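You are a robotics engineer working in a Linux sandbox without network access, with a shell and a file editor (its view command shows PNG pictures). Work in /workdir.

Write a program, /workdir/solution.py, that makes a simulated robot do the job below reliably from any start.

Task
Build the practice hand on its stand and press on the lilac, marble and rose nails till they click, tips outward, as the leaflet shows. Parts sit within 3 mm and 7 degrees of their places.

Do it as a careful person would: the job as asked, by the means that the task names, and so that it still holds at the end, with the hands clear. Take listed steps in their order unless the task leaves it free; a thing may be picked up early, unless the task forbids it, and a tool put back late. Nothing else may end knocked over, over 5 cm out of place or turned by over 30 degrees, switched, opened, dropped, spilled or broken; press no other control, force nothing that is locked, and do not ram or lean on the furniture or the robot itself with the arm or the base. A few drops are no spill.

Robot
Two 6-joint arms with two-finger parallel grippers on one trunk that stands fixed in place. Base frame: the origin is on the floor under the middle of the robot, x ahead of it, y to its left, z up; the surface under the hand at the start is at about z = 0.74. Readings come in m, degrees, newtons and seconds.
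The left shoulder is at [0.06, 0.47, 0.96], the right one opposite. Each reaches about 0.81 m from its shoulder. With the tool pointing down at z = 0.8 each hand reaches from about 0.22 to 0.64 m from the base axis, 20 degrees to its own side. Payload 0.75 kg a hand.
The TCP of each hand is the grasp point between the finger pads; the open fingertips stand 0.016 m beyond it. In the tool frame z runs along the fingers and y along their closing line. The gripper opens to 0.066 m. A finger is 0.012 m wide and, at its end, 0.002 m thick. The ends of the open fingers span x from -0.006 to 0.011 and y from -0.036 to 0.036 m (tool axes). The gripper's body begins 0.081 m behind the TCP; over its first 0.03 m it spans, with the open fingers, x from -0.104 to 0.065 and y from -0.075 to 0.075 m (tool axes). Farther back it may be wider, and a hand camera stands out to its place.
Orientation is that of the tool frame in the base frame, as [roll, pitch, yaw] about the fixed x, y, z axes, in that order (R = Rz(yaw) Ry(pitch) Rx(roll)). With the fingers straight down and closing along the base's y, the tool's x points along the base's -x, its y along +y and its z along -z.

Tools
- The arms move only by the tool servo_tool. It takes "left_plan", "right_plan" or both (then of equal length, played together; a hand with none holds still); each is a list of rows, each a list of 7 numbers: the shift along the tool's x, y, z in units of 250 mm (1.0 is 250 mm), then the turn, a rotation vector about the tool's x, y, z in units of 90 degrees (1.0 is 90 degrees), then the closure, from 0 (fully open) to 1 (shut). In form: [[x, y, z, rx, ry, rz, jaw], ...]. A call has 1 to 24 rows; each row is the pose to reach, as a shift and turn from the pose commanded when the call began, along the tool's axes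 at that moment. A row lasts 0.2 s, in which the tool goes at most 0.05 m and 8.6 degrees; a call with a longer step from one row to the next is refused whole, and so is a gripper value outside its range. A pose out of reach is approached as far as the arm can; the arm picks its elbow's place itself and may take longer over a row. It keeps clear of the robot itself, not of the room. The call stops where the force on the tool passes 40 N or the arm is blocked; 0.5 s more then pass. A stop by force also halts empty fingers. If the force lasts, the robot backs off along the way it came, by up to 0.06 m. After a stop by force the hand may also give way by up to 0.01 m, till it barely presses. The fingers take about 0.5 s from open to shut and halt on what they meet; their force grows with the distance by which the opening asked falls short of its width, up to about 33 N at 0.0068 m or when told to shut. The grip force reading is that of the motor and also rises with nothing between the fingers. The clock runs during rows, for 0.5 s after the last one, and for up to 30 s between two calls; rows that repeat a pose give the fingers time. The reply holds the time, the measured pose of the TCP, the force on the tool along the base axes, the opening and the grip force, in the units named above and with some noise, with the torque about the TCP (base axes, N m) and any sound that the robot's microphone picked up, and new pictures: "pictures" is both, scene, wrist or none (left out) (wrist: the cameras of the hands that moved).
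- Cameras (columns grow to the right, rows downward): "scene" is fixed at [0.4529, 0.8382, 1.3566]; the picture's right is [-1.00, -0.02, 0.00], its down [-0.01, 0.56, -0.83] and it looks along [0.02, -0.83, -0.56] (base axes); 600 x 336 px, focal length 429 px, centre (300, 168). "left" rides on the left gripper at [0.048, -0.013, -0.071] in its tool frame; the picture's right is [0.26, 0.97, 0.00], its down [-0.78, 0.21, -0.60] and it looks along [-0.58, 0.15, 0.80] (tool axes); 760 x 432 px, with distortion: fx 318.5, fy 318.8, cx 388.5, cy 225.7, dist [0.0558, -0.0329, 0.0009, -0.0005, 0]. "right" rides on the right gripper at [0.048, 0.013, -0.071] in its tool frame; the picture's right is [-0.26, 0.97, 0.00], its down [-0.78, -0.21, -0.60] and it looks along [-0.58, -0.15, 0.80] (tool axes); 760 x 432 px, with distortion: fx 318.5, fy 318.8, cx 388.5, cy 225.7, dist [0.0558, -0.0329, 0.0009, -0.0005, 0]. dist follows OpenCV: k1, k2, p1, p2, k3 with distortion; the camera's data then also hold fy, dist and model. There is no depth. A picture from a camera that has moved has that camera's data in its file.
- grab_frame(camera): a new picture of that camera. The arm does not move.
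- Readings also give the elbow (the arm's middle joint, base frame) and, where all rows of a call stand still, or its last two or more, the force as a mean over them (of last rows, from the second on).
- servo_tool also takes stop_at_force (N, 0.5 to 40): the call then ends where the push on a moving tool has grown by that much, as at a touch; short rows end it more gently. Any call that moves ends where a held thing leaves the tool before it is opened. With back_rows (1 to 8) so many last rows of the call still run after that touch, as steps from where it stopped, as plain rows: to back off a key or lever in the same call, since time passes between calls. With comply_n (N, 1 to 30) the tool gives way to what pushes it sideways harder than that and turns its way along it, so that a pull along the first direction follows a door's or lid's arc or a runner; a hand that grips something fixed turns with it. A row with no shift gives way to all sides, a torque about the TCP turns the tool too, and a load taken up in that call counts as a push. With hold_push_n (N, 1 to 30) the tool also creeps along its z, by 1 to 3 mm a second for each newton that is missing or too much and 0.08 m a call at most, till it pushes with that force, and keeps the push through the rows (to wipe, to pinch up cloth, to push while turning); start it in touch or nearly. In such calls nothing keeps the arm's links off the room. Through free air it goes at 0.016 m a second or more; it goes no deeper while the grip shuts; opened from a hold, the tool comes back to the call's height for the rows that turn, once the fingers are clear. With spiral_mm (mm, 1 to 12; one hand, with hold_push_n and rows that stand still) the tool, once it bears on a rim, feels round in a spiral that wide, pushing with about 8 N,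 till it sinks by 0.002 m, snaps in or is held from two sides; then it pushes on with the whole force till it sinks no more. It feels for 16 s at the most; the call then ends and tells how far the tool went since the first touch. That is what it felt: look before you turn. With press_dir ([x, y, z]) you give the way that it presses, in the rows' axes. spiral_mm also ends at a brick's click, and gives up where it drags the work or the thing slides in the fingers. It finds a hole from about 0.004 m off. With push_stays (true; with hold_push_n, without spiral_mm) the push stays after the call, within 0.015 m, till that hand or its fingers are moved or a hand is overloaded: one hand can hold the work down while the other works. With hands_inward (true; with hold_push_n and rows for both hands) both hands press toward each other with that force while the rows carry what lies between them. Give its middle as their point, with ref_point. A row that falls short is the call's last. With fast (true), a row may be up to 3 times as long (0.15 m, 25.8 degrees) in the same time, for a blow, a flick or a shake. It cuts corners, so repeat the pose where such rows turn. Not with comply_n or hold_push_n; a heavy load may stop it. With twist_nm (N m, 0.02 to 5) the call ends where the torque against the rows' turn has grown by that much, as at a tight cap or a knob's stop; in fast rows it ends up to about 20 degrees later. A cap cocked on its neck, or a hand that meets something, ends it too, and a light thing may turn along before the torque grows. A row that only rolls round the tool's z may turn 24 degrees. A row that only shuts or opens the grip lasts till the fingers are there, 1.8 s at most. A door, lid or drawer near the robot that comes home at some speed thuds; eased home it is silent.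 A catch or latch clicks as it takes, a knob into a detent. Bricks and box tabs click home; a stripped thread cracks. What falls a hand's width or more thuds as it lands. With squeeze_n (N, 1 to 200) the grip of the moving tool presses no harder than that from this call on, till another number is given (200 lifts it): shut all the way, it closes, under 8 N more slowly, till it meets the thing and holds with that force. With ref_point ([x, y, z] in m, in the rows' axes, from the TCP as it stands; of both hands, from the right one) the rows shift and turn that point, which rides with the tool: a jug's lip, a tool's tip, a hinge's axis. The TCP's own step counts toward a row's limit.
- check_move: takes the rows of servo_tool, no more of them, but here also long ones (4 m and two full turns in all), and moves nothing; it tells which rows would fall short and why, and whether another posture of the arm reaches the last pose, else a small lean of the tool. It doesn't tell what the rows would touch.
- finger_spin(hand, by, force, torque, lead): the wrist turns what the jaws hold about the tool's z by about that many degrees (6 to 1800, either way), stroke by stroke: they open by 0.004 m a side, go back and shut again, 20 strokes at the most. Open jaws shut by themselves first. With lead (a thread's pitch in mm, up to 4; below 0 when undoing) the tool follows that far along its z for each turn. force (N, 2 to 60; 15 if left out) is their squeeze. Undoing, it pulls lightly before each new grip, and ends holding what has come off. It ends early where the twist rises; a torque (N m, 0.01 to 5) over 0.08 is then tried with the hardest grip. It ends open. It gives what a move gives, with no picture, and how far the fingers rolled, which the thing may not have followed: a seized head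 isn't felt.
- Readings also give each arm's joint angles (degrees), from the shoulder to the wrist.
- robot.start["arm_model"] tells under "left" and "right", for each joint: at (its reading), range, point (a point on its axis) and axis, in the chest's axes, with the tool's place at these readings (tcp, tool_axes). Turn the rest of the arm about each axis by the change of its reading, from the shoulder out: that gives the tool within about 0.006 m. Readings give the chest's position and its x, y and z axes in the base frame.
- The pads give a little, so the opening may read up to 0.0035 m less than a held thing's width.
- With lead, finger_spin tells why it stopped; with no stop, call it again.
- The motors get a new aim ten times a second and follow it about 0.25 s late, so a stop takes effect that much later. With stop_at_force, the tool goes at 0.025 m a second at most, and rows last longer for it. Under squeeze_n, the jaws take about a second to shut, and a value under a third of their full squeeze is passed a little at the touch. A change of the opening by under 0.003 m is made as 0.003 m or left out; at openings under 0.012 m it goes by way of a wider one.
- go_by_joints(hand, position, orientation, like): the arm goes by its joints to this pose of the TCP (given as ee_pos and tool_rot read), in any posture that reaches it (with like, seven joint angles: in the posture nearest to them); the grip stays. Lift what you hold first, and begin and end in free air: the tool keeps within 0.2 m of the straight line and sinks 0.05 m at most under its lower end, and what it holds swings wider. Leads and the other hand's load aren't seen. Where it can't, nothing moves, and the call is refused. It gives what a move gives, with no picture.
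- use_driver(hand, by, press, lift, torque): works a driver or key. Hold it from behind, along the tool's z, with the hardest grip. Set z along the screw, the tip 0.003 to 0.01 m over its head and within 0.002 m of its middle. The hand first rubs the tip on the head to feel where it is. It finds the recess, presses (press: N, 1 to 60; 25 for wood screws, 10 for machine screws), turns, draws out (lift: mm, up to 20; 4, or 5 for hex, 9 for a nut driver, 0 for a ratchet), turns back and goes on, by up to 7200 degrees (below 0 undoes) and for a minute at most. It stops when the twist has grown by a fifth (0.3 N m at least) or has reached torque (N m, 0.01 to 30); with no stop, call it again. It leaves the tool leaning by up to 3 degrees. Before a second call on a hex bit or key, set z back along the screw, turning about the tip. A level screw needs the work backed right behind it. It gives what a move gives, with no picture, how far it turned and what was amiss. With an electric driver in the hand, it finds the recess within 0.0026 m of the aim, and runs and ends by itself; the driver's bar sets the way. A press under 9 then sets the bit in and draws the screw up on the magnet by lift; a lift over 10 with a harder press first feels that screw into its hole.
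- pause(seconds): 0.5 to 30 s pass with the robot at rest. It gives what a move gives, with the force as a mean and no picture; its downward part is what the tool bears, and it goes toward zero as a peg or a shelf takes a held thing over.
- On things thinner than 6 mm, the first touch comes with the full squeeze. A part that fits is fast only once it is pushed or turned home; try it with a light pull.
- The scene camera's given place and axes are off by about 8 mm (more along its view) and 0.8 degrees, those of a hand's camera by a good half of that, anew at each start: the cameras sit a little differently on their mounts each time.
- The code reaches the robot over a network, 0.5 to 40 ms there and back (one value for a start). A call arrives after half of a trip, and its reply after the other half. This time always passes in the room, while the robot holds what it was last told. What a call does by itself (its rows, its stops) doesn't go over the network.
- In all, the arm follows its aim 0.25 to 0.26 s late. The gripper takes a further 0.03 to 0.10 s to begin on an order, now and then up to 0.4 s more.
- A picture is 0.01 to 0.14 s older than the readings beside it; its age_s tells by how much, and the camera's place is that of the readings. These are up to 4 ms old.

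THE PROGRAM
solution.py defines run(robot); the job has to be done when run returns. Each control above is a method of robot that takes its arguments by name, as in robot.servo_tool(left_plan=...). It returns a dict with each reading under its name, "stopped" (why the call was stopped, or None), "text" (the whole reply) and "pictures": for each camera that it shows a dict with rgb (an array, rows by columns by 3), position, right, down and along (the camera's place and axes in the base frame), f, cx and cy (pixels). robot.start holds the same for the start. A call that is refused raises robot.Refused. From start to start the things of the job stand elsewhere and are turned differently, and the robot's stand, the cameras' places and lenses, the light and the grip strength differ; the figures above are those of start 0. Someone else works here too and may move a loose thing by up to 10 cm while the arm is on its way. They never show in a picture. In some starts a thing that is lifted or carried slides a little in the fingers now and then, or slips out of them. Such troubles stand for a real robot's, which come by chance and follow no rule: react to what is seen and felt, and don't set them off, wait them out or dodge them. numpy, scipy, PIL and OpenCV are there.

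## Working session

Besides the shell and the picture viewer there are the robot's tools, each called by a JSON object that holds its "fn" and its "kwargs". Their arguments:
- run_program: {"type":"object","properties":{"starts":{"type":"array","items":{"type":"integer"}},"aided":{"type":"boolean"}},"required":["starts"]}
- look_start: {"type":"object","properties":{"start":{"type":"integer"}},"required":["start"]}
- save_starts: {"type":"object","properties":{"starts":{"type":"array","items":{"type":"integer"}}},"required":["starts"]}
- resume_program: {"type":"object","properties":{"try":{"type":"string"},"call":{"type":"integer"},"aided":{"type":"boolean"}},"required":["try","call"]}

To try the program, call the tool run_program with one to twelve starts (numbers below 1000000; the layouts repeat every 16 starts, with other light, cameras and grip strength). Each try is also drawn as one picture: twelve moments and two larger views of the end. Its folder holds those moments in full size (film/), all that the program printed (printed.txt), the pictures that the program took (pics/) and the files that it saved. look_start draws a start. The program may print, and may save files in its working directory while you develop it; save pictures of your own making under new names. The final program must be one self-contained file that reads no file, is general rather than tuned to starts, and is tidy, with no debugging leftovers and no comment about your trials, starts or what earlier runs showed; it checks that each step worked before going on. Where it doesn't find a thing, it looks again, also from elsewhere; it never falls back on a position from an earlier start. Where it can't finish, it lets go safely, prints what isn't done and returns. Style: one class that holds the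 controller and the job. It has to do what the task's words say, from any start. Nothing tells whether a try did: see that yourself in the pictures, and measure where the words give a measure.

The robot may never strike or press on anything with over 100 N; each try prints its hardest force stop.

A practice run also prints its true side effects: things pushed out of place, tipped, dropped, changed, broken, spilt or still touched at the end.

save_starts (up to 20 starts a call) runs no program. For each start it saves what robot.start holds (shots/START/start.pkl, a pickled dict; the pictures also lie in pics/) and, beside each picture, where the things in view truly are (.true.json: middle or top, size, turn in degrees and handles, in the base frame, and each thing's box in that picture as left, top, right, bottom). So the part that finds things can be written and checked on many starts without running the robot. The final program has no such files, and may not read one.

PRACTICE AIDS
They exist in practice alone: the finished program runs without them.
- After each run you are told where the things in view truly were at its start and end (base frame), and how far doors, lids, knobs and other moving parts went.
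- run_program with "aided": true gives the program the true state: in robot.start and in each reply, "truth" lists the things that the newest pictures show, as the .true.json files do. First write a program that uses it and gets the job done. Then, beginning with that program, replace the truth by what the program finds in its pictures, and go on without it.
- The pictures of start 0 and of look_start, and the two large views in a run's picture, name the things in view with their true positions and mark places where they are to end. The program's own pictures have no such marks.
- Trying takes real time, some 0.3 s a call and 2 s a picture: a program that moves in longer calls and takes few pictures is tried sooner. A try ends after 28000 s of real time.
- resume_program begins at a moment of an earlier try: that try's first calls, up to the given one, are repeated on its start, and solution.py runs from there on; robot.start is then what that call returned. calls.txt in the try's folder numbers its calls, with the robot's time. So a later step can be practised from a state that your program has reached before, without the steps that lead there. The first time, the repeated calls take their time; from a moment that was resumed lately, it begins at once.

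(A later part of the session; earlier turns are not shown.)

```bash
cd /workdir && ls && wc -l src/*.py && cat build.sh && cat src/a_base.py src/b1_shapes.py
```

```text
__pycache__
an1.py
an10.py
an11.py
an12.py
an13.py
an14.py
an15.py
an16.py
an17.py
an18.py
an19.py
an2.py
an20.py
an21.py
an22.py
an23.py
an24.py
an25.py
an3.py
an4.py
an5.py
an6.py
an7.py
an8.py
an9.py
build.sh
cal.py
core.py
dev.py
dv.py
fit2.py
fitdev.py
job.py
m_cams.pkl
m_jaw.pkl
ortho.py
pics
runs
sheet.py
shots
show.py
solution.py
src
start0
up.py
v
xp.py
   67 src/a_base.py
  135 src/b1_shapes.py
  194 src/b2_pictures.py
   36 src/b3_kinds.py
   38 src/b4_grips.py
   27 src/c_head.py
  196 src/d_arm.py
  183 src/e_see.py
   45 src/f_plan.py
   34 src/g_handle.py
  955 total
#!/bin/bash
cd /workdir; python3 - <<'P'
import glob
parts=[open(f).read().rstrip('\n') for f in sorted(glob.glob('src/*.py'))]
out=parts[0]
for p in parts[1:]: out+=('\n\n' if p.startswith('    ') else '\n\n\n')+p
open('job.py','w').write(out+'\n')
P
"""Builds the practice hand on its stand and presses the five nails on."""
from itertools import combinations, product
from types import SimpleNamespace as Bag

import cv2
import numpy as np
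from numpy.linalg import inv, norm, solve
from scipy.spatial import ConvexHull
from scipy.spatial.transform import Rotation
from scipy.special import expit

MM = 0.001
DEG = np.pi / 180
TABLE = 0.74


# ---------------------------------------------------------------- poses

def pose(place=(0, 0, 0), turn=None):
    T = np.eye(4)
    T[:3, 3] = place
    if turn is not None:
        T[:3, :3] = turn
    return T


def shift(x=0.0, y=0.0, z=0.0):
    """A shift given in millimetres."""
    return pose(np.array([x, y, z]) * MM)


def rotation(vector):
    return cv2.Rodrigues(np.array(vector, float))[0]


def spin(axis, degrees):
    return pose(turn=rotation(np.eye(3)['xyz'.index(axis)] * degrees * DEG))


def from_twist(v):
    return pose(v[:3], rotation(v[3:]))


def to_twist(T):
    return np.r_[T[:3, 3], Rotation.from_matrix(T[:3, :3]).as_rotvec()]


def adjoint(T):
    """Carries a twist from the frame T into the frame that T is given in."""
    R = T[:3, :3]
    return np.block([[R, np.cross(T[:3, 3], R.T).T], [np.zeros((3, 3)), R]])


def apply(T, points):
    return np.asarray(points) @ T[:3, :3].T + T[:3, 3]


def heading(T):
    return np.degrees(np.arctan2(T[1, 0], T[0, 0]))


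def spread(mm, degrees):
    """Standard deviations of a twist from millimetres and degrees."""
    return np.r_[np.broadcast_to(mm, 3) * MM, np.broadcast_to(degrees, 3) * DEG]


DOWN = spin('y', 180)
# ---------------------------------------------------------------- shapes (mm)

SKIN, WHITE, BOARD, PURPLE, ROSE, PALE, GREY, DARK, HIDDEN = range(9)


def shape(*solids):
    """A body made of convex solids, each given as (corner points, tone)."""
    planes, first, edges, normals, owner, corners = [], [], [], [], [], []
    for k, (points, _) in enumerate(solids):
        points = np.asarray(points, float)
        hull = ConvexHull(points)
        faces, face = np.unique(hull.equations.round(5), axis=0, return_inverse=True)
        face = face.ravel()
        for a, (triangle, others) in enumerate(zip(hull.simplices, hull.neighbors)):
            for j, b in enumerate(others):
                if a < b and face[a] != face[b]:
                    edges.append(points[np.delete(triangle, j)] * MM)
                    normals.append(faces[[face[a], face[b]], :3])
                    owner.append(k)
        first.append(sum(map(len, planes)))
        planes.append(faces * [1, 1, 1, MM])
        corners.append(points[hull.vertices] * MM)
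    points = np.vstack(corners)
    centre = (points.min(0) + points.max(0)) / 2
    return Bag(planes=np.vstack(planes), first=np.array(first), edges=np.array(edges), normals=np.array(normals),
               owner=np.array(owner), corners=corners, middles=np.array([c.mean(0) for c in corners]),
               tones=np.array([tone for _, tone in solids]), points=points, centre=centre,
               radius=norm(points - centre, axis=1).max())


def box(x, y, z):
    return np.array(list(product(x, y, z)), float)


def prism(outline, *heights):
    return np.array([(x, y, z) for x, y in outline for z in heights], float)


def peg(x, y, half_x, half_y, low, high, chamfer, depth=None):
    return np.vstack([box((-half_x, half_x), (-half_y, half_y), (low, high - (depth or chamfer))),
                      box((chamfer - half_x, half_x - chamfer), (chamfer - half_y, half_y - chamfer), (high,))]) + (x, y, 0)


def slab(half_x, half_y, height, tone):
    """A plate of which only the top's far edges serve as outline, as its sides may be lit or dark."""
    return [(box((-half_x, half_x), (-half_y, half_y), (height - 0.1, height)), tone),
            (box((-half_x, half_x), (-half_y, half_y), (0, height - 0.1)), HIDDEN)]


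def stand_shape():
    post = [(58 + 6.2 * np.cos(a), -6.5 + 6.2 * np.sin(a)) for a in np.arange(12) * np.pi / 6]
    return shape((peg(0, 0, 90, 100, 8.1, 10, 1.8), WHITE), (box((-90, 90), (-100, 100), (0, 8.1)), HIDDEN),
                 (peg(-10, 26.6, 23.9, 38.9, 10, 24, 1.8), WHITE), (prism(post, 10, 27), WHITE),
                 (peg(-10, 21, 7, 18, 24, 38, 2, 3.3), GREY), *[(peg(x, -70.2, 4, 4, 10, 17.8, 1.6, 2.4), GREY) for x in (-40, 20)])


def cradle_shape():
    def arc(radii, angles):
        return [(r * np.sin(a * DEG), 120 - r * np.cos(a * DEG)) for r in radii for a in angles]

    joints = np.linspace(-29.45, 29.45, 9)
    return shape(*[(prism(arc((114.2, 137.7), joints[k:k + 2]), 0.9, 17.2), PURPLE) for k in range(8)],
                 *[(prism(arc((116, 136), (a - 0.7, a + 0.7)), 16, 20), PURPLE) for a in (-27.8, -14, 0, 14, 27.8)])


def palm_shape():
    rim = np.array([(-26.45, 65.85), (27.65, 65.33), (27.16, 48.7), (29.16, 35.3), (47.25, 9.5), (55, -8.7),
                    (40.06, -27.9), (41.95, -55.8), (22.3, -63.3), (0, -66.07), (-21.3, -63.3), (-41.6, -55.5),
                    (-43.36, -27.7), (-41.4, -0.6), (-35.7, 20.15), (-28.4, 35.4), (-26.2, 49.2)])
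    pieces = [0, 1, 2, 16], [16, 2, 3, 15], [3, *range(6, 16)], [3, 4, 5, 6, 13]
    return shape(*[(np.vstack([prism(rim[k] * 0.88, 0), prism(rim[k], 4.2, 19.45), prism(rim[k] * 0.86, 24.1)]), SKIN)
                   for k in pieces])


def finger_shape(length, half_width, half_height, taper):
    """A finger along -y from the shoulder of its peg, nail bed up."""
    angles = (np.arange(16) + 0.5) * np.pi / 8
    radius = (np.abs(np.cos(angles)) ** 3 + np.abs(np.sin(angles)) ** 3) ** (-1 / 3)

    def ring(y, width, height, z=0.0):
        return np.c_[width * radius * np.cos(angles), np.full(16, y), z + height * radius * np.sin(angles)]

    tip = half_width * taper - 0.4
    body = [ring(0, half_width, half_height), ring(-0.4 * length, half_width, half_height),
            ring(20 - length, half_width * taper, half_height * taper)]
    end = [ring(21 - length, tip, 5.15, -1.65), ring(9 - length, tip, 4.9, -1.4),
           ring(3.5 - length, tip * 0.77, 4, -0.5), ring(-length, tip * 0.2, 0.8, 2.7)]
    return shape((np.vstack(body), SKIN), (np.vstack(end), SKIN), (peg(0, 0, 4.5, 4.5, 0, 16.5, 2.4)[:, [0, 2, 1]], PALE))


def nail_shape(tone):
    half = (4.57, 13.5), (7.06, 10.5), (7.0, 0), (5.92, -6), (3.93, -10.3), (1, -13.5)
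    rim = np.array([(side * x, y) for side in (1, -1) for x, y in half])
    back = rim[rim[:, 1] > -9]
    return shape((np.vstack([prism(rim, 0), prism(back, 3), prism(back * (0.4, 0.9) + (0, 0.5), 5.6)]), tone))


def jaw_shape(side, tone, margin):
    """A jaw with its inner face at y = 0."""
    blade = np.array([(8, 0, 16), (-1.9, 0, 16), (8, 1.75, 16), (-1.9, 1.75, 16),
                      (19, 5.6, -42), (19.7, 26.8, -42), (-22.6, 5.6, -42), (-22.6, 13, -42)])
    blade += margin * np.array([(1, -1, 1), (-1, -1, 1), (1, 1, 1), (-1, 1, 1), (1, -1, 0), (1, 1, 0), (-1, -1, 0), (-1, 1, 0)])
    root = [(15.5 + 13 * np.cos(a * DEG), y, 13 * np.sin(a * DEG) - 51.3) for a in range(-40, 101, 20) for y in (4.5, 33)]
    root += [(-22, 4.5, -40), (-33, 5, -68), (-33, 33, -68)]
    return shape((blade * (1, side, 1), tone), (np.array(root) * (1, side, 1), HIDDEN))


JAWS = {side: jaw_shape(side, DARK, 0) for side in (1, -1)}
JAW_COVERS = {side: jaw_shape(side, HIDDEN, 0.6) for side in (1, -1)}


def cast(body, origin, rays):
    """Depth (in ray lengths) and tone of the first solid that each ray meets."""
    depth, tone = np.full(len(rays), np.inf), np.full(len(rays), -1)
    near = np.flatnonzero(norm(np.cross(rays, body.centre - origin), axis=1) < body.radius * norm(rays, axis=1))
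    if len(near):
        slope = rays[near].astype(np.float32) @ body.planes[:, :3].T.astype(np.float32)
        slope[slope == 0] = 1e-12
        t = (-(body.planes[:, :3] @ origin + body.planes[:, 3])).astype(np.float32) / slope
        enter = np.maximum.reduceat(np.where(slope < 0, t, -np.inf), body.first, axis=1)
        leave = np.minimum.reduceat(np.where(slope > 0, t, np.inf), body.first, axis=1)
        enter[(enter > leave) | (leave < 0)] = np.inf
        depth[near], tone[near] = enter.min(1), body.tones[enter.argmin(1)]
    return depth, tone


def first_met(scene, rays):
    """Depth and tone of what rays from the camera meet in a scene of (body, pose in the camera frame)."""
    depth, tone = np.full(len(rays), np.inf), np.full(len(rays), -1)
    for body, T in scene:
        back = inv(T)
        t, met = cast(body, back[:3, 3], rays @ back[:3, :3].T)
        tone = np.where(t < depth, met, tone)
        depth = np.minimum(t, depth)
    return depth, tone
```

```bash
cd /workdir && cat src/b2_pictures.py src/b3_kinds.py src/b4_grips.py
```

```text
# ---------------------------------------------------------------- pictures

def project(view, points):
    """Pixels of points given in the camera frame; points out of sight fall far outside."""
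    z = np.maximum(points[..., 2], 1e-4)
    x, y = points[..., 0] / z, points[..., 1] / z
    near = x * x + y * y < 2.5
    r = np.minimum(x * x + y * y, 2.5)
    k1, k2, p1, p2 = view.dist[:4]
    gain = 1 + k1 * r + k2 * r * r
    u = x * gain + near * (2 * p1 * x * y + p2 * (r + 2 * x * x))
    v = y * gain + near * (2 * p2 * x * y + p1 * (r + 2 * y * y))
    return np.stack([u, v], -1) * view.focal + view.centre


def sample(image, pixels):
    pixels = np.clip(pixels, -99, 9999).astype(np.float32)
    return cv2.remap(image, pixels[..., 0], pixels[..., 1], cv2.INTER_LINEAR, borderMode=cv2.BORDER_REPLICATE)


def in_frame(view, pixels, margin=3):
    return np.all((pixels > margin) & (pixels < np.array(view.rgb.shape[1::-1]) - 1 - margin), axis=-1)


def colours(rgb):
    """Logarithmic brightness, red against green and blue against green."""
    log = np.log(cv2.GaussianBlur(rgb.astype(np.float32), (0, 0), 1.0) + 8)
    return log.mean(2), log[..., 0] - log[..., 1], log[..., 2] - log[..., 1]


def camera_tint(rgb):
    """The camera's colour cast, judged by the wooden table top."""
    light, u, v = colours(rgb)
    wood = (u - v > 0.25) & (u + v < 0.05) & (light > 4.3) & (rgb.max(2) < 245)
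    if wood.mean() < 0.03:
        return 0.0, 0.0
    return np.clip([np.median(u[wood]) - 0.19, np.median(v[wood]) + 0.235], -0.08, 0.08).tolist()


def develop(picture, tint):
    """A picture with its lens data and, for each tone, a map of where it shows."""
    light, u, v = colours(picture['rgb'])
    u, v = u - tint[0], v - tint[1]
    neutral = expit((v + 0.10) / 0.025) * expit((0.15 - u) / 0.025) * expit((0.07 - v + u) / 0.025)
    maps = {
        SKIN: expit((u + 1.05 * v - 0.02) / 0.02) * expit((u - 0.14) / 0.02) * expit(-v / 0.03) * expit((light - 3.7) / 0.12),
        WHITE: neutral * expit((light - 4.45) / 0.12),
        BOARD: expit((v - u - 0.07) / 0.03) * expit((0.03 - u) / 0.02),
        PURPLE: expit((u + v - 0.26) / 0.06) * expit((v - 0.5 * u - 0.02) / 0.04) * expit((u - 0.06) / 0.03),
        ROSE: expit((u + v - 0.42) / 0.06) * expit((0.5 * u - v) / 0.04),
        PALE: neutral * expit((light - 4.3) / 0.12),
    }
    return Bag(rgb=cv2.GaussianBlur(picture['rgb'].astype(np.float32), (0, 0), 0.7), maps=maps,
               focal=np.array([picture['f'], picture.get('fy', picture['f'])]),
               centre=np.array([picture['cx'], picture['cy']]), dist=np.asarray(picture.get('dist', np.zeros(5))))


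def outline(view, body, T, scene, gap=3.0):
    """Visible outline points of a body at T in the camera frame, and how a twist of it moves them in the picture."""
    eye = inv(T)[:3, 3]
    facing = np.einsum('efk,ek->ef', body.normals, eye - body.edges[:, 0]) > 0
    rim = (facing[:, 0] != facing[:, 1]) & (body.tones[body.owner] != HIDDEN)
    ends, owner = body.edges[rim], body.owner[rim]
    seen = apply(T, ends)
    length = norm(np.diff(seen[..., :2] / np.maximum(seen[..., 2:], 0.03), axis=1)[:, 0], axis=1) * view.focal[0]
    total = np.r_[0, np.cumsum(np.minimum(length, 1500))]
    at = np.arange(gap / 2, total[-1], gap)
    e = np.searchsorted(total, at, side='right') - 1
    along = ends[e, 1] - ends[e, 0]
    points = ends[e, 0] + along * ((at - total[e]) / np.diff(total)[e])[:, None]
    out = np.cross(along, points - eye)
    out *= (np.sign(np.sum(out * (points - body.middles[owner[e]]), 1)) / norm(out, axis=1))[:, None]
    rays, tone = apply(T, points + 0.25 * MM * out), body.tones[owner[e]]
    pixels = project(view, apply(T, points))
    keep = np.isinf(first_met([(body, T)], rays)[0])
    whole = max(keep.sum(), 1)
    depth, behind = first_met(scene, rays)
    keep = in_frame(view, pixels) & (rays[:, 2] > 0.02) & (behind != tone) & (behind != HIDDEN) & \
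        ((depth - 1) * norm(rays, axis=1) > -1.5 * MM)
    points, along, rays, pixels, tone = (a[keep] for a in (points, along, rays, pixels, tone))
    moves = np.stack([project(view, apply(T, points + 1e-6 * axis)) - pixels for axis in np.eye(3)], 2) / 1e-6
    tangent = np.einsum('nik,nk->ni', moves, along)
    normal = tangent[:, ::-1] * [1, -1] / np.maximum(norm(tangent, axis=1), 1e-9)[:, None]
    normal *= np.sign(np.sum(normal * (project(view, rays) - pixels), 1))[:, None]
    slope = np.einsum('nik,ni->nk', moves, normal)
    return Bag(points=points, pixels=pixels, normal=normal, tone=tone, shown=len(points) / whole,
               J=np.c_[slope, np.cross(points, slope)])


def find_edges(view, rim, reach):
    """For each outline point the edges met along its normal: offsets in pixels and how well each fits its tone."""
    steps = np.arange(-reach - 4, reach + 5)
    line = rim.pixels[:, None] + steps[None, :, None] * rim.normal[:, None]
    side = rim.normal[:, None, ::-1] * [1.3, -1.3]
    rgb = (sample(view.rgb, line - side) + sample(view.rgb, line) + sample(view.rgb, line + side)) / 3
    n = len(steps)

    def window(a, start):
        return sum(a[:, 4 + k:n - 4 + k] for k in range(start, start + 3)) / 3

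    fit = np.zeros((len(line), n - 8))
    light = np.log(rgb.mean(2) + 8)
    darker = window(light, 1) - window(light, -3)
    for tone in np.unique(rim.tone):
        rows = rim.tone == tone
        if tone in view.maps:
            member = sample(view.maps[tone], line[rows])
            inside = (window(member, -4) + window(member, -3)) / 2
            outside = (window(member, 1) + window(member, 2)) / 2
            fit[rows] = np.clip(1.4 * (inside - outside), 0, 1) ** 2
        else:
            fit[rows] = np.clip(darker[rows] / (0.15 if tone == GREY else 0.5), 0, 1) ** 2
    slope = norm(rgb[:, 2:] - rgb[:, :-2], axis=2)
    before, peak, after = slope[:, 2:-4], slope[:, 3:-3], slope[:, 4:-2]
    offset = steps[4:-4] + np.clip(0.5 * (before - after) / np.minimum(before - 2 * peak + after, -1e-6), -0.5, 0.5)
    strongest = cv2.dilate(peak, np.ones((1, 7), np.uint8))
    fit *= (peak >= before) & (peak > after) & in_frame(view, line[:, 4:-4], 2)
    return offset, fit * (peak / np.maximum(strongest, 1e-6)) ** 2 * peak / (peak + 8)


def nearest_edge(offset, fit, expected, width):
    """The offset of the edge near where it is expected, and a weight from 0 to 1 for there being one."""
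    weight = fit * np.exp(-0.5 * ((offset - expected[:, None]) / width) ** 2)
    total = weight.sum(1)
    return (weight * offset).sum(1) / np.maximum(total, 1e-9), total / (total + 0.12)


def align(view, bodies, covers, doubt):
    """Fits (body, pose) pairs, whose twists have the joint covariance doubt, to the edges in a picture."""
    count = len(bodies)
    twists, reach = np.zeros((count, 6)), None
    for _ in range(6):
        placed = [(body, T @ from_twist(twist)) for (body, T), twist in zip(bodies, twists)]
        rims = [outline(view, body, T, placed + covers) for body, T in placed]
        if reach is None:
            blocks = [doubt[6 * k:6 * k + 6, 6 * k:6 * k + 6] for k in range(count)]
            reach = np.array([np.sqrt(np.max(np.sum(rim.J @ block * rim.J, 1), initial=0)) for rim, block in zip(rims, blocks)])
            reach = np.clip(2 * reach + 2, 5, 40)
        edges = [find_edges(view, rim, int(far)) if len(rim.J) else None for rim, far in zip(rims, reach)]
        start = twists.copy()
        for share in (0.5, 0.35, 0.25, 0.18):
            H, pull, hits = np.zeros((6 * count, 6 * count)), np.zeros((count, 6)), np.zeros(count)
            for k, rim in enumerate(rims):
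                if edges[k]:
                    width = max(reach[k] * share, 0.9)
                    offset, weight = nearest_edge(*edges[k], rim.J @ (twists[k] - start[k]), width)
                    weighted = rim.J.T * weight / (2 * width) ** 2
                    H[6 * k:6 * k + 6, 6 * k:6 * k + 6] = weighted @ rim.J
                    pull[k], hits[k] = weighted @ (offset + rim.J @ start[k]), weight.mean()
            twists = (doubt @ solve(np.eye(6 * count) + H @ doubt, pull.ravel())).reshape(-1, 6)
        if reach.max() <= 4:
            break
        reach = np.maximum(reach * 0.5, 4)
    return Bag(twists=twists, H=H, pull=pull.ravel(), hits=hits, rims=rims)


def stencil(body, tone, yaw, grid, cells):
    """A body seen from above on a grid: +1 where it has the tone, and as much below 0 in a band around that."""
    mask = np.zeros((2 * cells + 1,) * 2, np.uint8)
    for corners in (c for c, own in zip(body.corners, body.tones) if own == tone):
        hull = cv2.convexHull((apply(spin('z', yaw), corners - body.centre)[:, :2] / grid + cells).astype(np.float32))
        cv2.fillConvexPoly(mask, np.round(hull * 8).astype(np.int32), 1, shift=3)
    mask = cv2.erode(mask, np.ones((2, 2), np.uint8)) if mask.sum() > 60 else mask
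    band = cv2.dilate(mask, np.ones((9, 9), np.uint8)) - cv2.dilate(mask, np.ones((3, 3), np.uint8))
    return (mask / mask.sum() - band / band.sum()).astype(np.float32)


def candidates(view, camera, scene, kind, most):
    """Poses on the table at which a picture looks like a thing of this kind, leaving out what the scene explains."""
    body, grid = kind.body, kind.grid * MM
    height = TABLE + kind.lies[0] * MM
    xs, ys = np.arange(0.2, 0.78, grid), np.arange(-0.52, 0.52, grid)
    rays = apply(inv(camera), np.stack(np.broadcast_arrays(xs[None], ys[:, None], height + body.centre[2]), -1))
    pixels = project(view, rays)
    free = in_frame(view, pixels) & (norm(rays, axis=2) < 0.5)
    depth, met = first_met(scene, rays[free])
    free[free] = depth > 0.995
    layers = [(tone, share, ((sample(view.maps[tone], pixels) - 0.5) * free).astype(np.float32)) for tone, share in kind.tones]
    rows, columns = np.nonzero(cv2.blur(layers[0][2], (5, 5)) > 0.25)
    if not len(rows):
        return []
    cells = int(body.radius / grid) + 5
    y0, x0 = max(rows.min() - cells, 0), max(columns.min() - cells, 0)
    window = np.s_[y0:rows.max() + cells, x0:columns.max() + cells]
    yaws = np.arange(0, 360, kind.yaw_step)
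    scores = np.array([sum(share * cv2.filter2D(layer[window], -1, stencil(body, tone, yaw, grid, cells),
                                                borderType=cv2.BORDER_CONSTANT) for tone, share, layer in layers) for yaw in yaws])
    best, found = scores.max(0), []
    while len(found) < most and best.max() > kind.likeness:
        row, column = np.unravel_index(best.argmax(), best.shape)
        T = pose((xs[x0 + column], ys[y0 + row], height)) @ spin('z', yaws[scores[:, row, column].argmax()])
        found.append(T @ pose(-body.centre * (1, 1, 0)))
        cv2.circle(best, (int(column), int(row)), int(0.7 * body.radius / grid), 0, -1)
    return found
# ---------------------------------------------------------------- the things

def kind_of(name, body, tones, grid, yaw_step, likeness, lies, doubt, variants=(), **more):
    """lies: height of the origin over the table (mm), first the likeliest; variants: poses that look much alike."""
    about = pose(body.centre)
    return Bag(name=name, body=body, tones=tones, grid=grid, yaw_step=yaw_step, likeness=likeness, lies=lies, doubt=doubt,
               variants=[about @ turn @ inv(about) for turn in variants], **more)


def finger_kind(name, length, half_width, half_height, taper):
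    return kind_of(name, finger_shape(length, half_width, half_height, taper), ((SKIN, 0.75), (PALE, 0.25)), 2, 6, 0.45,
                   half_height + np.array([3, 0, 6, 10]), spread((8, 8, 4), (6, 6, 6)),
                   [spin('y', roll) for roll in (90, -90, 180)], group='finger', length=length, width=2 * half_width)


def nail_kind(name, tone):
    return kind_of(name, nail_shape(tone), ((tone, 1),), 1.5, 15, 0.55, np.array([18, 0, 6, 10]), spread((6, 6, 9), (4, 4, 12)),
                   [spin('z', 180)], group='nail', width=14.2)


FLAT = spread((12, 12, 0.2), (0.1, 0.1, 5))
STAND = kind_of('stand', stand_shape(), ((WHITE, 1),), 4, 5, 0.4, [0], FLAT, [spin('z', a) for a in (90, 180, 270)], group='stand')
FINGER_BOARD = kind_of('finger board', shape(*slab(105, 100, 6, BOARD)), ((BOARD, 1),), 4, 5, 0.4, [0], FLAT,
                       [spin('z', 90)], group='board')
PALM_BOARD = kind_of('palm board', shape(*slab(80, 110, 6, BOARD)), ((BOARD, 1),), 4, 5, 0.4, [0], FLAT,
                     [spin('z', 90)], group='board')
CRADLE = kind_of('cradle bar', cradle_shape(), ((PURPLE, 1),), 3, 5, 0.5, np.array([4, 0, 6, 10]), spread((8, 8, 4), (7, 5, 6)),
                 [spin('z', 180)], group='cradle', width=23.5)
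PALM = kind_of('palm', palm_shape(), ((SKIN, 1),), 3, 10, 0.5, np.array([5, 0, 6, 10]), spread((8, 8, 3), (3, 3, 9)),
               [spin('z', a) for a in range(30, 360, 30)], group='palm', width=53.5)
LONG = finger_kind('long finger', 84.5, 8.27, 8.1, 0.91)
MEDIUM = finger_kind('medium finger', 74.5, 8.27, 8.1, 0.91)
SHORT = finger_kind('short finger', 58.5, 7.4, 8.0, 0.91)
THUMB = finger_kind('thumb', 56.5, 9.84, 9.15, 0.80)
MARBLE, LILAC, ROSY = nail_kind('marble nail', PALE), nail_kind('lilac nail', PURPLE), nail_kind('rose nail', ROSE)
KINDS = STAND, FINGER_BOARD, PALM_BOARD, CRADLE, PALM, LONG, MEDIUM, MEDIUM, SHORT, THUMB, MARBLE, MARBLE, LILAC, LILAC, ROSY
# ---------------------------------------------------------------- the hand's shape and its grips (mm)

TIP = shift(3, 0, 16)
HOUSING = np.vstack([box(np.linspace(-104, 65, 9), np.linspace(-75, 75, 7), (-81, -111)),
                     box((33, 63), (-28, 0, 28), (-60, -85))]) * MM
BLADE = np.array([(x, y, z) for z, left, right, inner, outer in
                  (np.array([16, -1.9, 8, 0, 1.75]) + share * np.array([-58, -20.7, 11.5, 5.6, 25]) for share in np.linspace(0, 1, 14) ** 2)
                  for x in np.linspace(left, right, 5) for y in (inner, outer)]) * MM


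def jaw_points(width):
    return np.vstack([(BLADE + (0, width * MM / 2, 0)) * (1, side, 1) for side in (1, -1)])


def distance_to(body, points):
    """How far points, given in the body's frame, at least lie outside it."""
    return np.maximum.reduceat(points @ body.planes[:, :3].T + body.planes[:, 3], body.first, axis=1).min()


def grips_at(spots):
    """Tool poses in a part's frame for spots (x, y, z of the fingertips, heading, cost), flipped and leant."""
    return [Bag(T=shift(x, y, z + 5 * abs(np.sin(lean * DEG))) @ spin('z', yaw + flip) @ spin('y', -lean) @ DOWN @ inv(TIP),
                cost=cost + (lean / 20) ** 2, lean=lean)
            for x, y, z, yaw, cost in spots for flip in (0, 180) for lean in range(-48, 49, 8)]


def grips_for(kind):
    if kind is CRADLE:
        return grips_at((126 * np.sin(a * DEG), 120 - 126 * np.cos(a * DEG), 5, a, (a / 8) ** 2) for a in (0, 7, -7, 14, -14))
    if kind is PALM:
        return grips_at([(0.5, 51, 7, 90, 0)])
    if kind.group == 'nail':
        return grips_at([(0, 4, 0.6, 90, 0)])
    return grips_at((0, -y, -4.5, 90, ((y - 28) / 12) ** 2) for y in np.arange(22, kind.length - 22, 6))


for _kind in KINDS[3:]:
    _kind.grips = sorted(grips_for(_kind), key=lambda grip: grip.cost)
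```

```bash
cd /workdir && cat src/c_head.py src/d_arm.py
```

```text
# ---------------------------------------------------------------- the robot

JOINTS = [0, 1, 3, 4, 5, 6]
REACH = 0.590
JITTER = np.array([0.06, 0.14, 0.2, 0.17, 0.2, 0.15]) * DEG
WOBBLE = spread(0.5, 0.2)
ARM_SPREAD = np.r_[np.array([2, 1.5, 1.5, 3, 3, 3]) * DEG, spread(2, 0.5), 0.03, 0.03, 0.03, WOBBLE, spread(5, 0.5)]
MODEL_SPREAD = spread(0.15, 0.15)


class Setback(Exception):
    """A step did not work out and has to be begun again."""


class HandBuilder:
    def __init__(self, robot):
        self.robot = robot
        self.left, self.right = self.arms = self.make_arm('left', 1), self.make_arm('right', -1)
        self.things = [Bag(kind=kind, T=None, parent=None, misses=0) for kind in KINDS]
        self.stand = self.things[0]
        end = 0
        for item, size in [(arm, len(ARM_SPREAD)) for arm in self.arms] + [(thing, 6) for thing in self.things]:
            item.slots = np.arange(end, end + size)
            end += size
        self.doubt = np.diag(np.r_[ARM_SPREAD, ARM_SPREAD, np.zeros(6 * len(KINDS))] ** 2)
        self.take_readings(robot.start)

    # ------------------------------------------------------------ arm model

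    def make_arm(self, name, side):
        start = self.robot.start
        model = start['arm_model'][name]
        chest = np.array(start['chest position'])
        axes = np.array(model['axis'])[JOINTS]
        tool = Rotation.from_matrix(np.array(model['tool_axes']).T).as_matrix()
        camera = Rotation.from_matrix(np.array([[0.2564 * side, 0.9666, 0], [-0.7757, 0.2058 * side, -0.5967],
                                                [-0.5765, 0.1529 * side, 0.8026]]).T).as_matrix()
        return Bag(name=name, side=side, at=np.array(model['at'])[JOINTS] * DEG,
                   limits=np.array(model['range'])[JOINTS] * DEG, points=np.array(model['point'])[JOINTS] + chest,
                   axes=axes / norm(axes, axis=1)[:, None], tool=pose(model['tcp'] + chest, tool),
                   mount=pose((0.0483, -0.0126 * side, -0.0708), camera), errors=np.zeros(len(ARM_SPREAD)),
                   q=None, aim=None, jaw=0.0, load=None, tint=None)

    def chain(self, arm, q):
        """The tool's pose as it is read at these joint angles, and its Jacobian in the base frame."""
        T, axes, points = np.eye(4), [], []
        for axis, point, angle in zip(arm.axes, arm.points, q - arm.at):
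            axes.append(T[:3, :3] @ axis)
            points.append(apply(T, point))
            R = rotation(axis * angle)
            T = T @ pose(point - R @ point, R)
        T = T @ arm.tool
        axes = np.array(axes)
        return T, np.vstack([np.cross(axes, T[:3, 3] - np.array(points)).T, axes.T])

    def leverage(self, T, J):
        """How far each joint lifts the weight of the hand."""
        return J[2] + np.cross(J[3:].T, -0.12 * T[:3, 2])[:, 2]

    def error_basis(self, T, J):
        """How joint offsets, a tool offset, sag and local play move the true tool, as twists in its own frame."""
        own = np.kron(np.eye(2), T[:3, :3].T) @ J
        return np.c_[own, np.eye(6), (own * self.leverage(T, J))[:, [1, 2, 4]], np.eye(6), np.zeros((6, 6))]

    def true_chain(self, arm, q):
        T, J = self.chain(arm, q)
        return T @ from_twist(self.error_basis(T, J) @ arm.errors), J

    def tool(self, arm):
        return self.true_chain(arm, arm.q)[0]

    def miss(self, T, goal):
        return np.r_[goal[:3, 3] - T[:3, 3], Rotation.from_matrix(goal[:3, :3] @ T[:3, :3].T).as_rotvec()]

    def joints_for(self, arm, goal, seed=None):
        """Joint angles that bring the true tool to the goal, or None."""
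        wrist = goal[:3, 3] - 0.2 * goal[:3, 2] - arm.points[1]
        if norm(wrist) > REACH + 0.012:
            return None
        q = seed
        if q is None:
            bearing = np.arctan2(wrist[1], wrist[0])
            bend = np.arccos(min(norm(wrist) / 0.606, 0.99))
            q = np.array([-arm.side * bearing, np.pi / 2 - bend, 2 * bend, 0, np.pi / 2 - bend, 0])
            q[5] = to_twist(inv(self.chain(arm, q)[0]) @ goal)[5] * np.sign(arm.axes[5] @ arm.tool[:3, 2])
        for _ in range(25):
            T, J = self.true_chain(arm, q)
            error = self.miss(T, goal)
            if norm(error) < 2e-5:
                break
            step = solve(J.T @ J + 1e-5 * np.eye(6), J.T @ error)
            q = q + step * min(1, 0.4 / np.abs(step).max())
        else:
            return None
        if seed is None:
            q[5] = (q[5] + np.pi) % (2 * np.pi) - np.pi
        inside = np.all((q > arm.limits[:, 0] + 4 * DEG) & (q < arm.limits[:, 1] - 4 * DEG))
        return q if inside and q[2] > 14 * DEG and q[4] > 10 * DEG else None

    def dead_band(self, arm, q):
        """Middle and half width of the range of (command - angle) within which friction holds each joint."""
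        lever = -self.leverage(*self.chain(arm, q))
        middle = np.array([0, -0.03 - 2.95 * lever[1], -1.1 * lever[2], 0, 0, 0])
        half = np.array([0.13, 0.45 + 1.42 * lever[1], 0.45, 0.2, 0.25, 0.15])
        return middle * DEG, half * DEG

    # ------------------------------------------------------------ arm motion

    def take_readings(self, reply):
        self.reply = reply
        for arm in self.arms:
            read = pose(reply[arm.name + '_ee_pos'],
                        Rotation.from_euler('xyz', reply[arm.name + '_tool_rot'], degrees=True).as_matrix())
            q = np.array(reply[arm.name + '_joint angles'])[JOINTS] * DEG
            T, J = self.chain(arm, q)
            weight = spread(0.1, 0.04) ** -2
            q += solve(J.T * weight @ J + np.eye(6) / (0.05 * DEG) ** 2, J.T * weight @ self.miss(T, read))
            if arm.q is not None:
                self.forget_play(arm, np.exp(-norm(q - arm.q) / (40 * DEG)))
            arm.q = q
            arm.width = reply[arm.name + '_gripper_width']
            if arm.aim is None:
                arm.aim = arm.q + self.dead_band(arm, arm.q)[0]

    def send(self, arm, aims, **options):
        """Commands joint angles, one row each."""
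        back = inv(self.chain(arm, arm.aim)[0])
        scale = np.repeat([0.25, np.pi / 2], 3)
        rows = [[*map(float, to_twist(back @ self.chain(arm, q)[0]) / scale), float(arm.jaw)] for q in aims]
        reply = self.robot.servo_tool(**{arm.name + '_plan': rows}, **options)
        self.take_readings(reply)
        arm.aim = arm.q if reply['stopped'] else aims[-1]
        return reply

    def drive(self, arm, path, **options):
        """Runs through joint angles, adding to each command what friction takes from it."""
        before, way = arm.q, np.zeros(6)
        offset = arm.aim - arm.q - self.dead_band(arm, arm.q)[0]
        moved = np.abs(np.array(path) - arm.q).max(0) > 0.01 * DEG
        aims = []
        for q in path:
            way = np.where(np.abs(q - before) > 0.01 * DEG, np.sign(q - before), way)
            middle, half = self.dead_band(arm, q)
            if not aims:
                aims.append(arm.q + self.dead_band(arm, arm.q)[0] + offset + 0.8 * way * half)
            aims.append(q + middle + offset + way * half)
            before = q
        aims += [aims[-1]] * 2 + [before + middle + offset]
        aims = self.short_steps(arm, aims)
        while len(aims) > 24:
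            part, aims = aims[:20], aims[20:]
            if self.send(arm, part)['stopped']:
                return self.reply
        reply = self.send(arm, aims, **options)
        if not reply['stopped']:
            arm.aim = np.where(moved, arm.q + self.dead_band(arm, arm.q)[0], arm.aim)
        return reply

    def short_steps(self, arm, aims):
        """Splits rows that would go farther than a row may."""
        rows, last = [], arm.aim
        for q in aims:
            step = self.miss(self.chain(arm, last)[0], self.chain(arm, q)[0])
            n = int(max(norm(step[:3]) / 0.046, norm(step[3:]) / (8 * DEG))) + 1
            rows += [last + (q - last) * k / n for k in range(1, n + 1)]
            last = q
        return rows

    def straight(self, arm, q0, q1, step):
        """Joint angles along a straight line of the tool, in steps of so many millimetres."""
        T0, T1 = self.true_chain(arm, q0)[0], self.true_chain(arm, q1)[0]
        n = int(max(norm(T1[:3, 3] - T0[:3, 3]) / (step * MM), np.abs(q1 - q0).max() / (7 * DEG))) + 1
        path = []
        for share in np.arange(1, n) / n:
            q = q0 + (q1 - q0) * share
            T = self.true_chain(arm, q)[0]
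            T[:3, 3] = T0[:3, 3] + (T1[:3, 3] - T0[:3, 3]) * share
            exact = self.joints_for(arm, T, q)
            path.append(q if exact is None else exact)
        return path + [q1]

    def move(self, arm, *goals, step=25, **options):
        """Moves the true tool straight from goal to goal."""
        path = [arm.q]
        for goal in goals:
            q = self.joints_for(arm, goal)
            if q is None:
                raise Setback('out of reach')
            path += self.straight(arm, path[-1], q, step)
        return self.drive(arm, path[1:], **options)

    def settle(self, arm, goal, point=(0, 0, 0), within=(0.5, 0.5, 1.0), frame=np.eye(3), tries=12):
        """Brings a point that rides with the tool to its place, to so many millimetres along the frame's axes."""
        weight = 1 / spread(within, 1.0)
        turn = np.kron(np.eye(2), frame.T)
        for attempt in range(tries + 1):
            T, J = self.true_chain(arm, arm.q)
            error = self.miss(T, goal)
            error[:3] = apply(goal, point) - apply(T, point)
            error = weight * (turn @ error)
            if np.abs(error).max() < 1 or attempt == tries:
                return np.abs(error).max() < 1.6
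            J[:3] += np.cross(J[3:].T, T[:3, :3] @ point).T
            J = weight[:, None] * (turn @ J)
            options = []
            for count in range(1, 7):
                for chosen in map(list, combinations(range(6), count)):
                    step = np.zeros(6)
                    step[chosen] = np.linalg.lstsq(J[:, chosen], error, rcond=None)[0]
                    options.append((norm(error - J @ step) ** 2 + norm(J[:, chosen] * JITTER[chosen]) ** 2, step))
            self.drive(arm, [arm.q + min(options, key=lambda option: option[0])[1]])

    def set_jaws(self, arm, width, **options):
        """Opens the jaws to so many millimetres; 0 grips."""
        arm.jaw = float(np.clip(1 - width / 66, 0, 1))
        return self.send(arm, [arm.aim], **options)

    def viewpoint(self, arm, target, distance, yaw, pitch):
        """A tool pose from which the camera shows the target clear of the jaws."""
        T = spin('z', yaw) @ spin('y', -pitch) @ DOWN
        sight = np.array([-0.42, 0.1 * arm.side, 0.9])
        T[:3, 3] = target - T[:3, :3] @ (sight / norm(sight) * distance + arm.mount[:3, 3])
        return T
```

```bash
cd /workdir && cat src/e_see.py
```

```text
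    # ------------------------------------------------------------ knowing where things are
    # One Kalman filter holds the errors of both arms and cameras and the pose of each thing in its parent's frame.

    def forget_play(self, arm, kept):
        """The local part of an arm's error changes as the arm moves."""
        slots = arm.slots[15:21]
        arm.errors[15:21] *= kept
        self.doubt[slots] *= kept
        self.doubt[:, slots] *= kept
        self.doubt[slots, slots] += (1 - kept ** 2) * WOBBLE ** 2

    def trace(self, item):
        """Pose of an arm's tool or of a thing, and how the filter's state twists it."""
        A = np.zeros((6, len(self.doubt)))
        if item is None:
            return np.eye(4), A
        if item is self.left or item is self.right:
            A[:, item.slots] = self.error_basis(*self.chain(item, item.q))
            return self.tool(item), A
        T, A = self.trace(item.parent)
        A = adjoint(inv(item.T)) @ A
        A[:, item.slots] += np.eye(6)
        return T @ item.T, A

    def where(self, thing):
        return self.trace(thing)[0]

    def trace_camera(self, arm):
        T, A = self.trace(arm)
        mount = arm.mount @ from_twist(arm.errors[21:])
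        A = adjoint(inv(mount)) @ A
        A[:, arm.slots[21:]] += np.eye(6)
        return T @ mount, A

    def correct(self, A, H, pull, noise):
        """Takes in evidence (information H, pull) about the twists A @ state, which also have their own noise."""
        gain = self.doubt @ A.T @ inv(np.eye(len(H)) + H @ (A @ self.doubt @ A.T + noise))
        step = gain @ pull
        self.doubt -= gain @ H @ A @ self.doubt
        self.doubt = (self.doubt + self.doubt.T) / 2
        for arm in self.arms:
            arm.errors += step[arm.slots]
        for thing in self.known():
            thing.T = thing.T @ from_twist(step[thing.slots])

    def known(self):
        return [thing for thing in self.things if thing.T is not None]

    def loosen(self, thing, deviations):
        """Allows for the thing having been moved."""
        about = adjoint(pose(thing.kind.body.centre))
        self.doubt[np.ix_(thing.slots, thing.slots)] += about * deviations ** 2 @ about.T

    def declare(self, thing, T, deviations, parent=None):
        """Starts afresh on where a thing is."""
        thing.T, thing.parent, thing.misses = T, parent, 0
        self.doubt[thing.slots] = self.doubt[:, thing.slots] = 0
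        self.loosen(thing, deviations)

    def hand_over(self, thing, parent):
        """From now on the thing moves with this parent."""
        (T, A), (base, B) = self.trace(thing), self.trace(parent)
        thing.T, thing.parent = inv(base) @ T, parent
        change = np.eye(len(self.doubt))
        change[thing.slots] = A - adjoint(inv(thing.T)) @ B
        self.doubt = change @ self.doubt @ change.T

    def rest(self, thing):
        """If a thing seems to lie flat on the table, a board, the stand or a post, takes that as exact."""
        T, A = self.trace(thing)
        A = (np.kron(np.eye(2), T[:3, :3]) @ A)[2:5]
        noise = np.diag([0.25 * MM, 0.5 * DEG, 0.5 * DEG]) ** 2
        doubt = A @ self.doubt @ A.T + noise
        tilt = np.cross(T[:3, 2], (0, 0, 1))[:2]
        gaps = [np.r_[TABLE + height * MM - T[2, 3], tilt] for height in thing.kind.lies]
        odds = np.array([gap @ solve(doubt, gap) for gap in gaps])
        if T[2, 2] > 0.9 and odds.min() < 9 and np.sum(odds < odds.min() + 6) == 1:
            self.correct(A, inv(noise), solve(noise, gaps[odds.argmin()]), 0)

    # ------------------------------------------------------------ seeing

    def snap(self, arm):
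        reply = self.send(arm, [arm.aim], pictures='wrist')
        picture = reply['pictures'].get(arm.name) or self.robot.grab_frame(camera=arm.name)['pictures'][arm.name]
        arm.tint = arm.tint or camera_tint(picture['rgb'])
        view = develop(picture, arm.tint)
        view.arm = arm
        return view

    def jaws_in(self, camera, shapes, arms):
        return [(shapes[side], inv(camera) @ self.tool(arm) @ shift(y=side * arm.width / 2 / MM))
                for arm in arms for side in (1, -1)]

    def scene(self, camera, things):
        """The jaws and these things in a camera's frame."""
        return self.jaws_in(camera, JAW_COVERS, self.arms) + [(thing.kind.body, inv(camera) @ self.where(thing)) for thing in things]

    def calibrate_camera(self, view):
        """Finds how the camera sits on its hand from the outline of the jaws."""
        arm = view.arm
        camera, camera_A = self.trace_camera(arm)
        tool, tool_A = self.trace(arm)
        jaws = self.jaws_in(camera, JAWS, [arm])
        A = np.vstack([adjoint(inv(T)) @ (adjoint(inv(camera) @ tool) @ tool_A - camera_A) for _, T in jaws])
        noise = np.diag(np.tile(spread(0.05, 0.05), 2) ** 2)
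        fit = align(view, jaws, [], A @ self.doubt @ A.T + noise)
        self.correct(A, fit.H, fit.pull, noise)

    def match(self, view, things, ignored=()):
        """Fits things to a picture, from where they are believed to be."""
        camera, camera_A = self.trace_camera(view.arm)
        traced = [self.trace(thing) for thing in things]
        bodies = [(thing.kind.body, inv(camera) @ T) for thing, (T, _) in zip(things, traced)]
        A = np.vstack([own - adjoint(inv(T)) @ camera_A for (_, own), (_, T) in zip(traced, bodies)])
        noise = np.diag(np.tile(MODEL_SPREAD, len(things)) ** 2)
        others = [thing for thing in self.known() if not any(thing is one for one in (*things, *ignored))]
        fit = align(view, bodies, self.scene(camera, others), A @ self.doubt @ A.T + noise)
        fit.evidence = A, fit.H, fit.pull, noise
        return fit

    def observe(self, view):
        """Refines all that is known by a picture; notes for each thing whether it was there (None: not in view)."""
        camera = self.trace_camera(view.arm)[0]
        scene = self.scene(camera, self.known())
        things = []
        for thing, (body, T) in zip(self.known(), scene[4:]):
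            thing.seen = None
            if len(outline(view, body, T, scene).J) >= 15:
                things.append(thing)
        while things:
            fit = self.match(view, things)
            for thing, hit, rim in zip(things, fit.hits, fit.rims):
                thing.hit, thing.shown, thing.seen = hit, rim.shown, hit > 0.4
            if all(thing.seen for thing in things):
                self.correct(*fit.evidence)
                break
            things = [thing for thing in things if thing.seen]
        for thing in self.known():
            if thing.seen is False and thing.shown > 0.6 and thing.parent is None and thing is not self.stand:
                thing.last, thing.T = self.where(thing), None

    def look(self, arm):
        view = self.snap(arm)
        self.observe(view)
        self.discover(view, ('stand', 'board', 'palm', 'cradle', 'finger', 'nail'))
        return view

    def try_pose(self, view, thing, T):
        """How well a picture bears out a thing at about this pose."""
        self.declare(thing, T, thing.kind.doubt)
        fit = self.match(view, [thing])
        rim = fit.rims[0]
        score = fit.hits[0] if len(rim.J) > 15 else 0
        if thing.kind is STAND and score:
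            marks = rim.tone == GREY
            found = nearest_edge(*find_edges(view, rim, 4), np.zeros(len(marks)), 2.0)[1][marks]
            score = min(score, 0.2 + found.sum() / max(len(found), 20))
        thing.T = None
        middle = apply(inv(self.trace_camera(view.arm)[0]) @ T @ from_twist(fit.twists[0]), thing.kind.body.centre)
        return Bag(score=score, shown=rim.shown, T=T, kind=thing.kind, middle=middle)

    def discover(self, view, groups):
        """Looks in a picture for things that have not been found."""
        for group in groups:
            camera = self.trace_camera(view.arm)[0]
            lost = [thing for thing in self.things if thing.T is None and thing.kind.group == group]
            scene = self.scene(camera, [thing for thing in self.known() if thing.kind.group not in ('stand', 'board')])
            trials = []
            for thing in {thing.kind.name: thing for thing in lost}.values():
                for T in candidates(view, camera, scene, thing.kind, 5 if group in ('finger', 'nail') else 2):
                    variants = [np.eye(4)] + (thing.kind.variants if group != 'finger' else [])
                    trials.append(max((self.try_pose(view, thing, T @ variant) for variant in variants), key=lambda trial: trial.score))
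            taken = []
            for trial in sorted(trials, key=lambda trial: -trial.score):
                apart = [norm(np.cross(trial.middle, other)) / norm(other) for other in taken]
                if trial.score < 0.5 or min(apart, default=1) < (0.1 if group == 'board' else 0.014):
                    continue
                taken.append(trial.middle)
                thing = next((thing for thing in lost if thing.kind is trial.kind and thing.T is None), None)
                if thing and trial.shown > (0.9 if group in ('finger', 'nail') else 0.4):
                    self.declare(thing, trial.T, thing.kind.doubt)
                    self.correct(*self.match(view, [thing]).evidence)
                    thing.seen, thing.hit, thing.shown = True, trial.score, trial.shown
```

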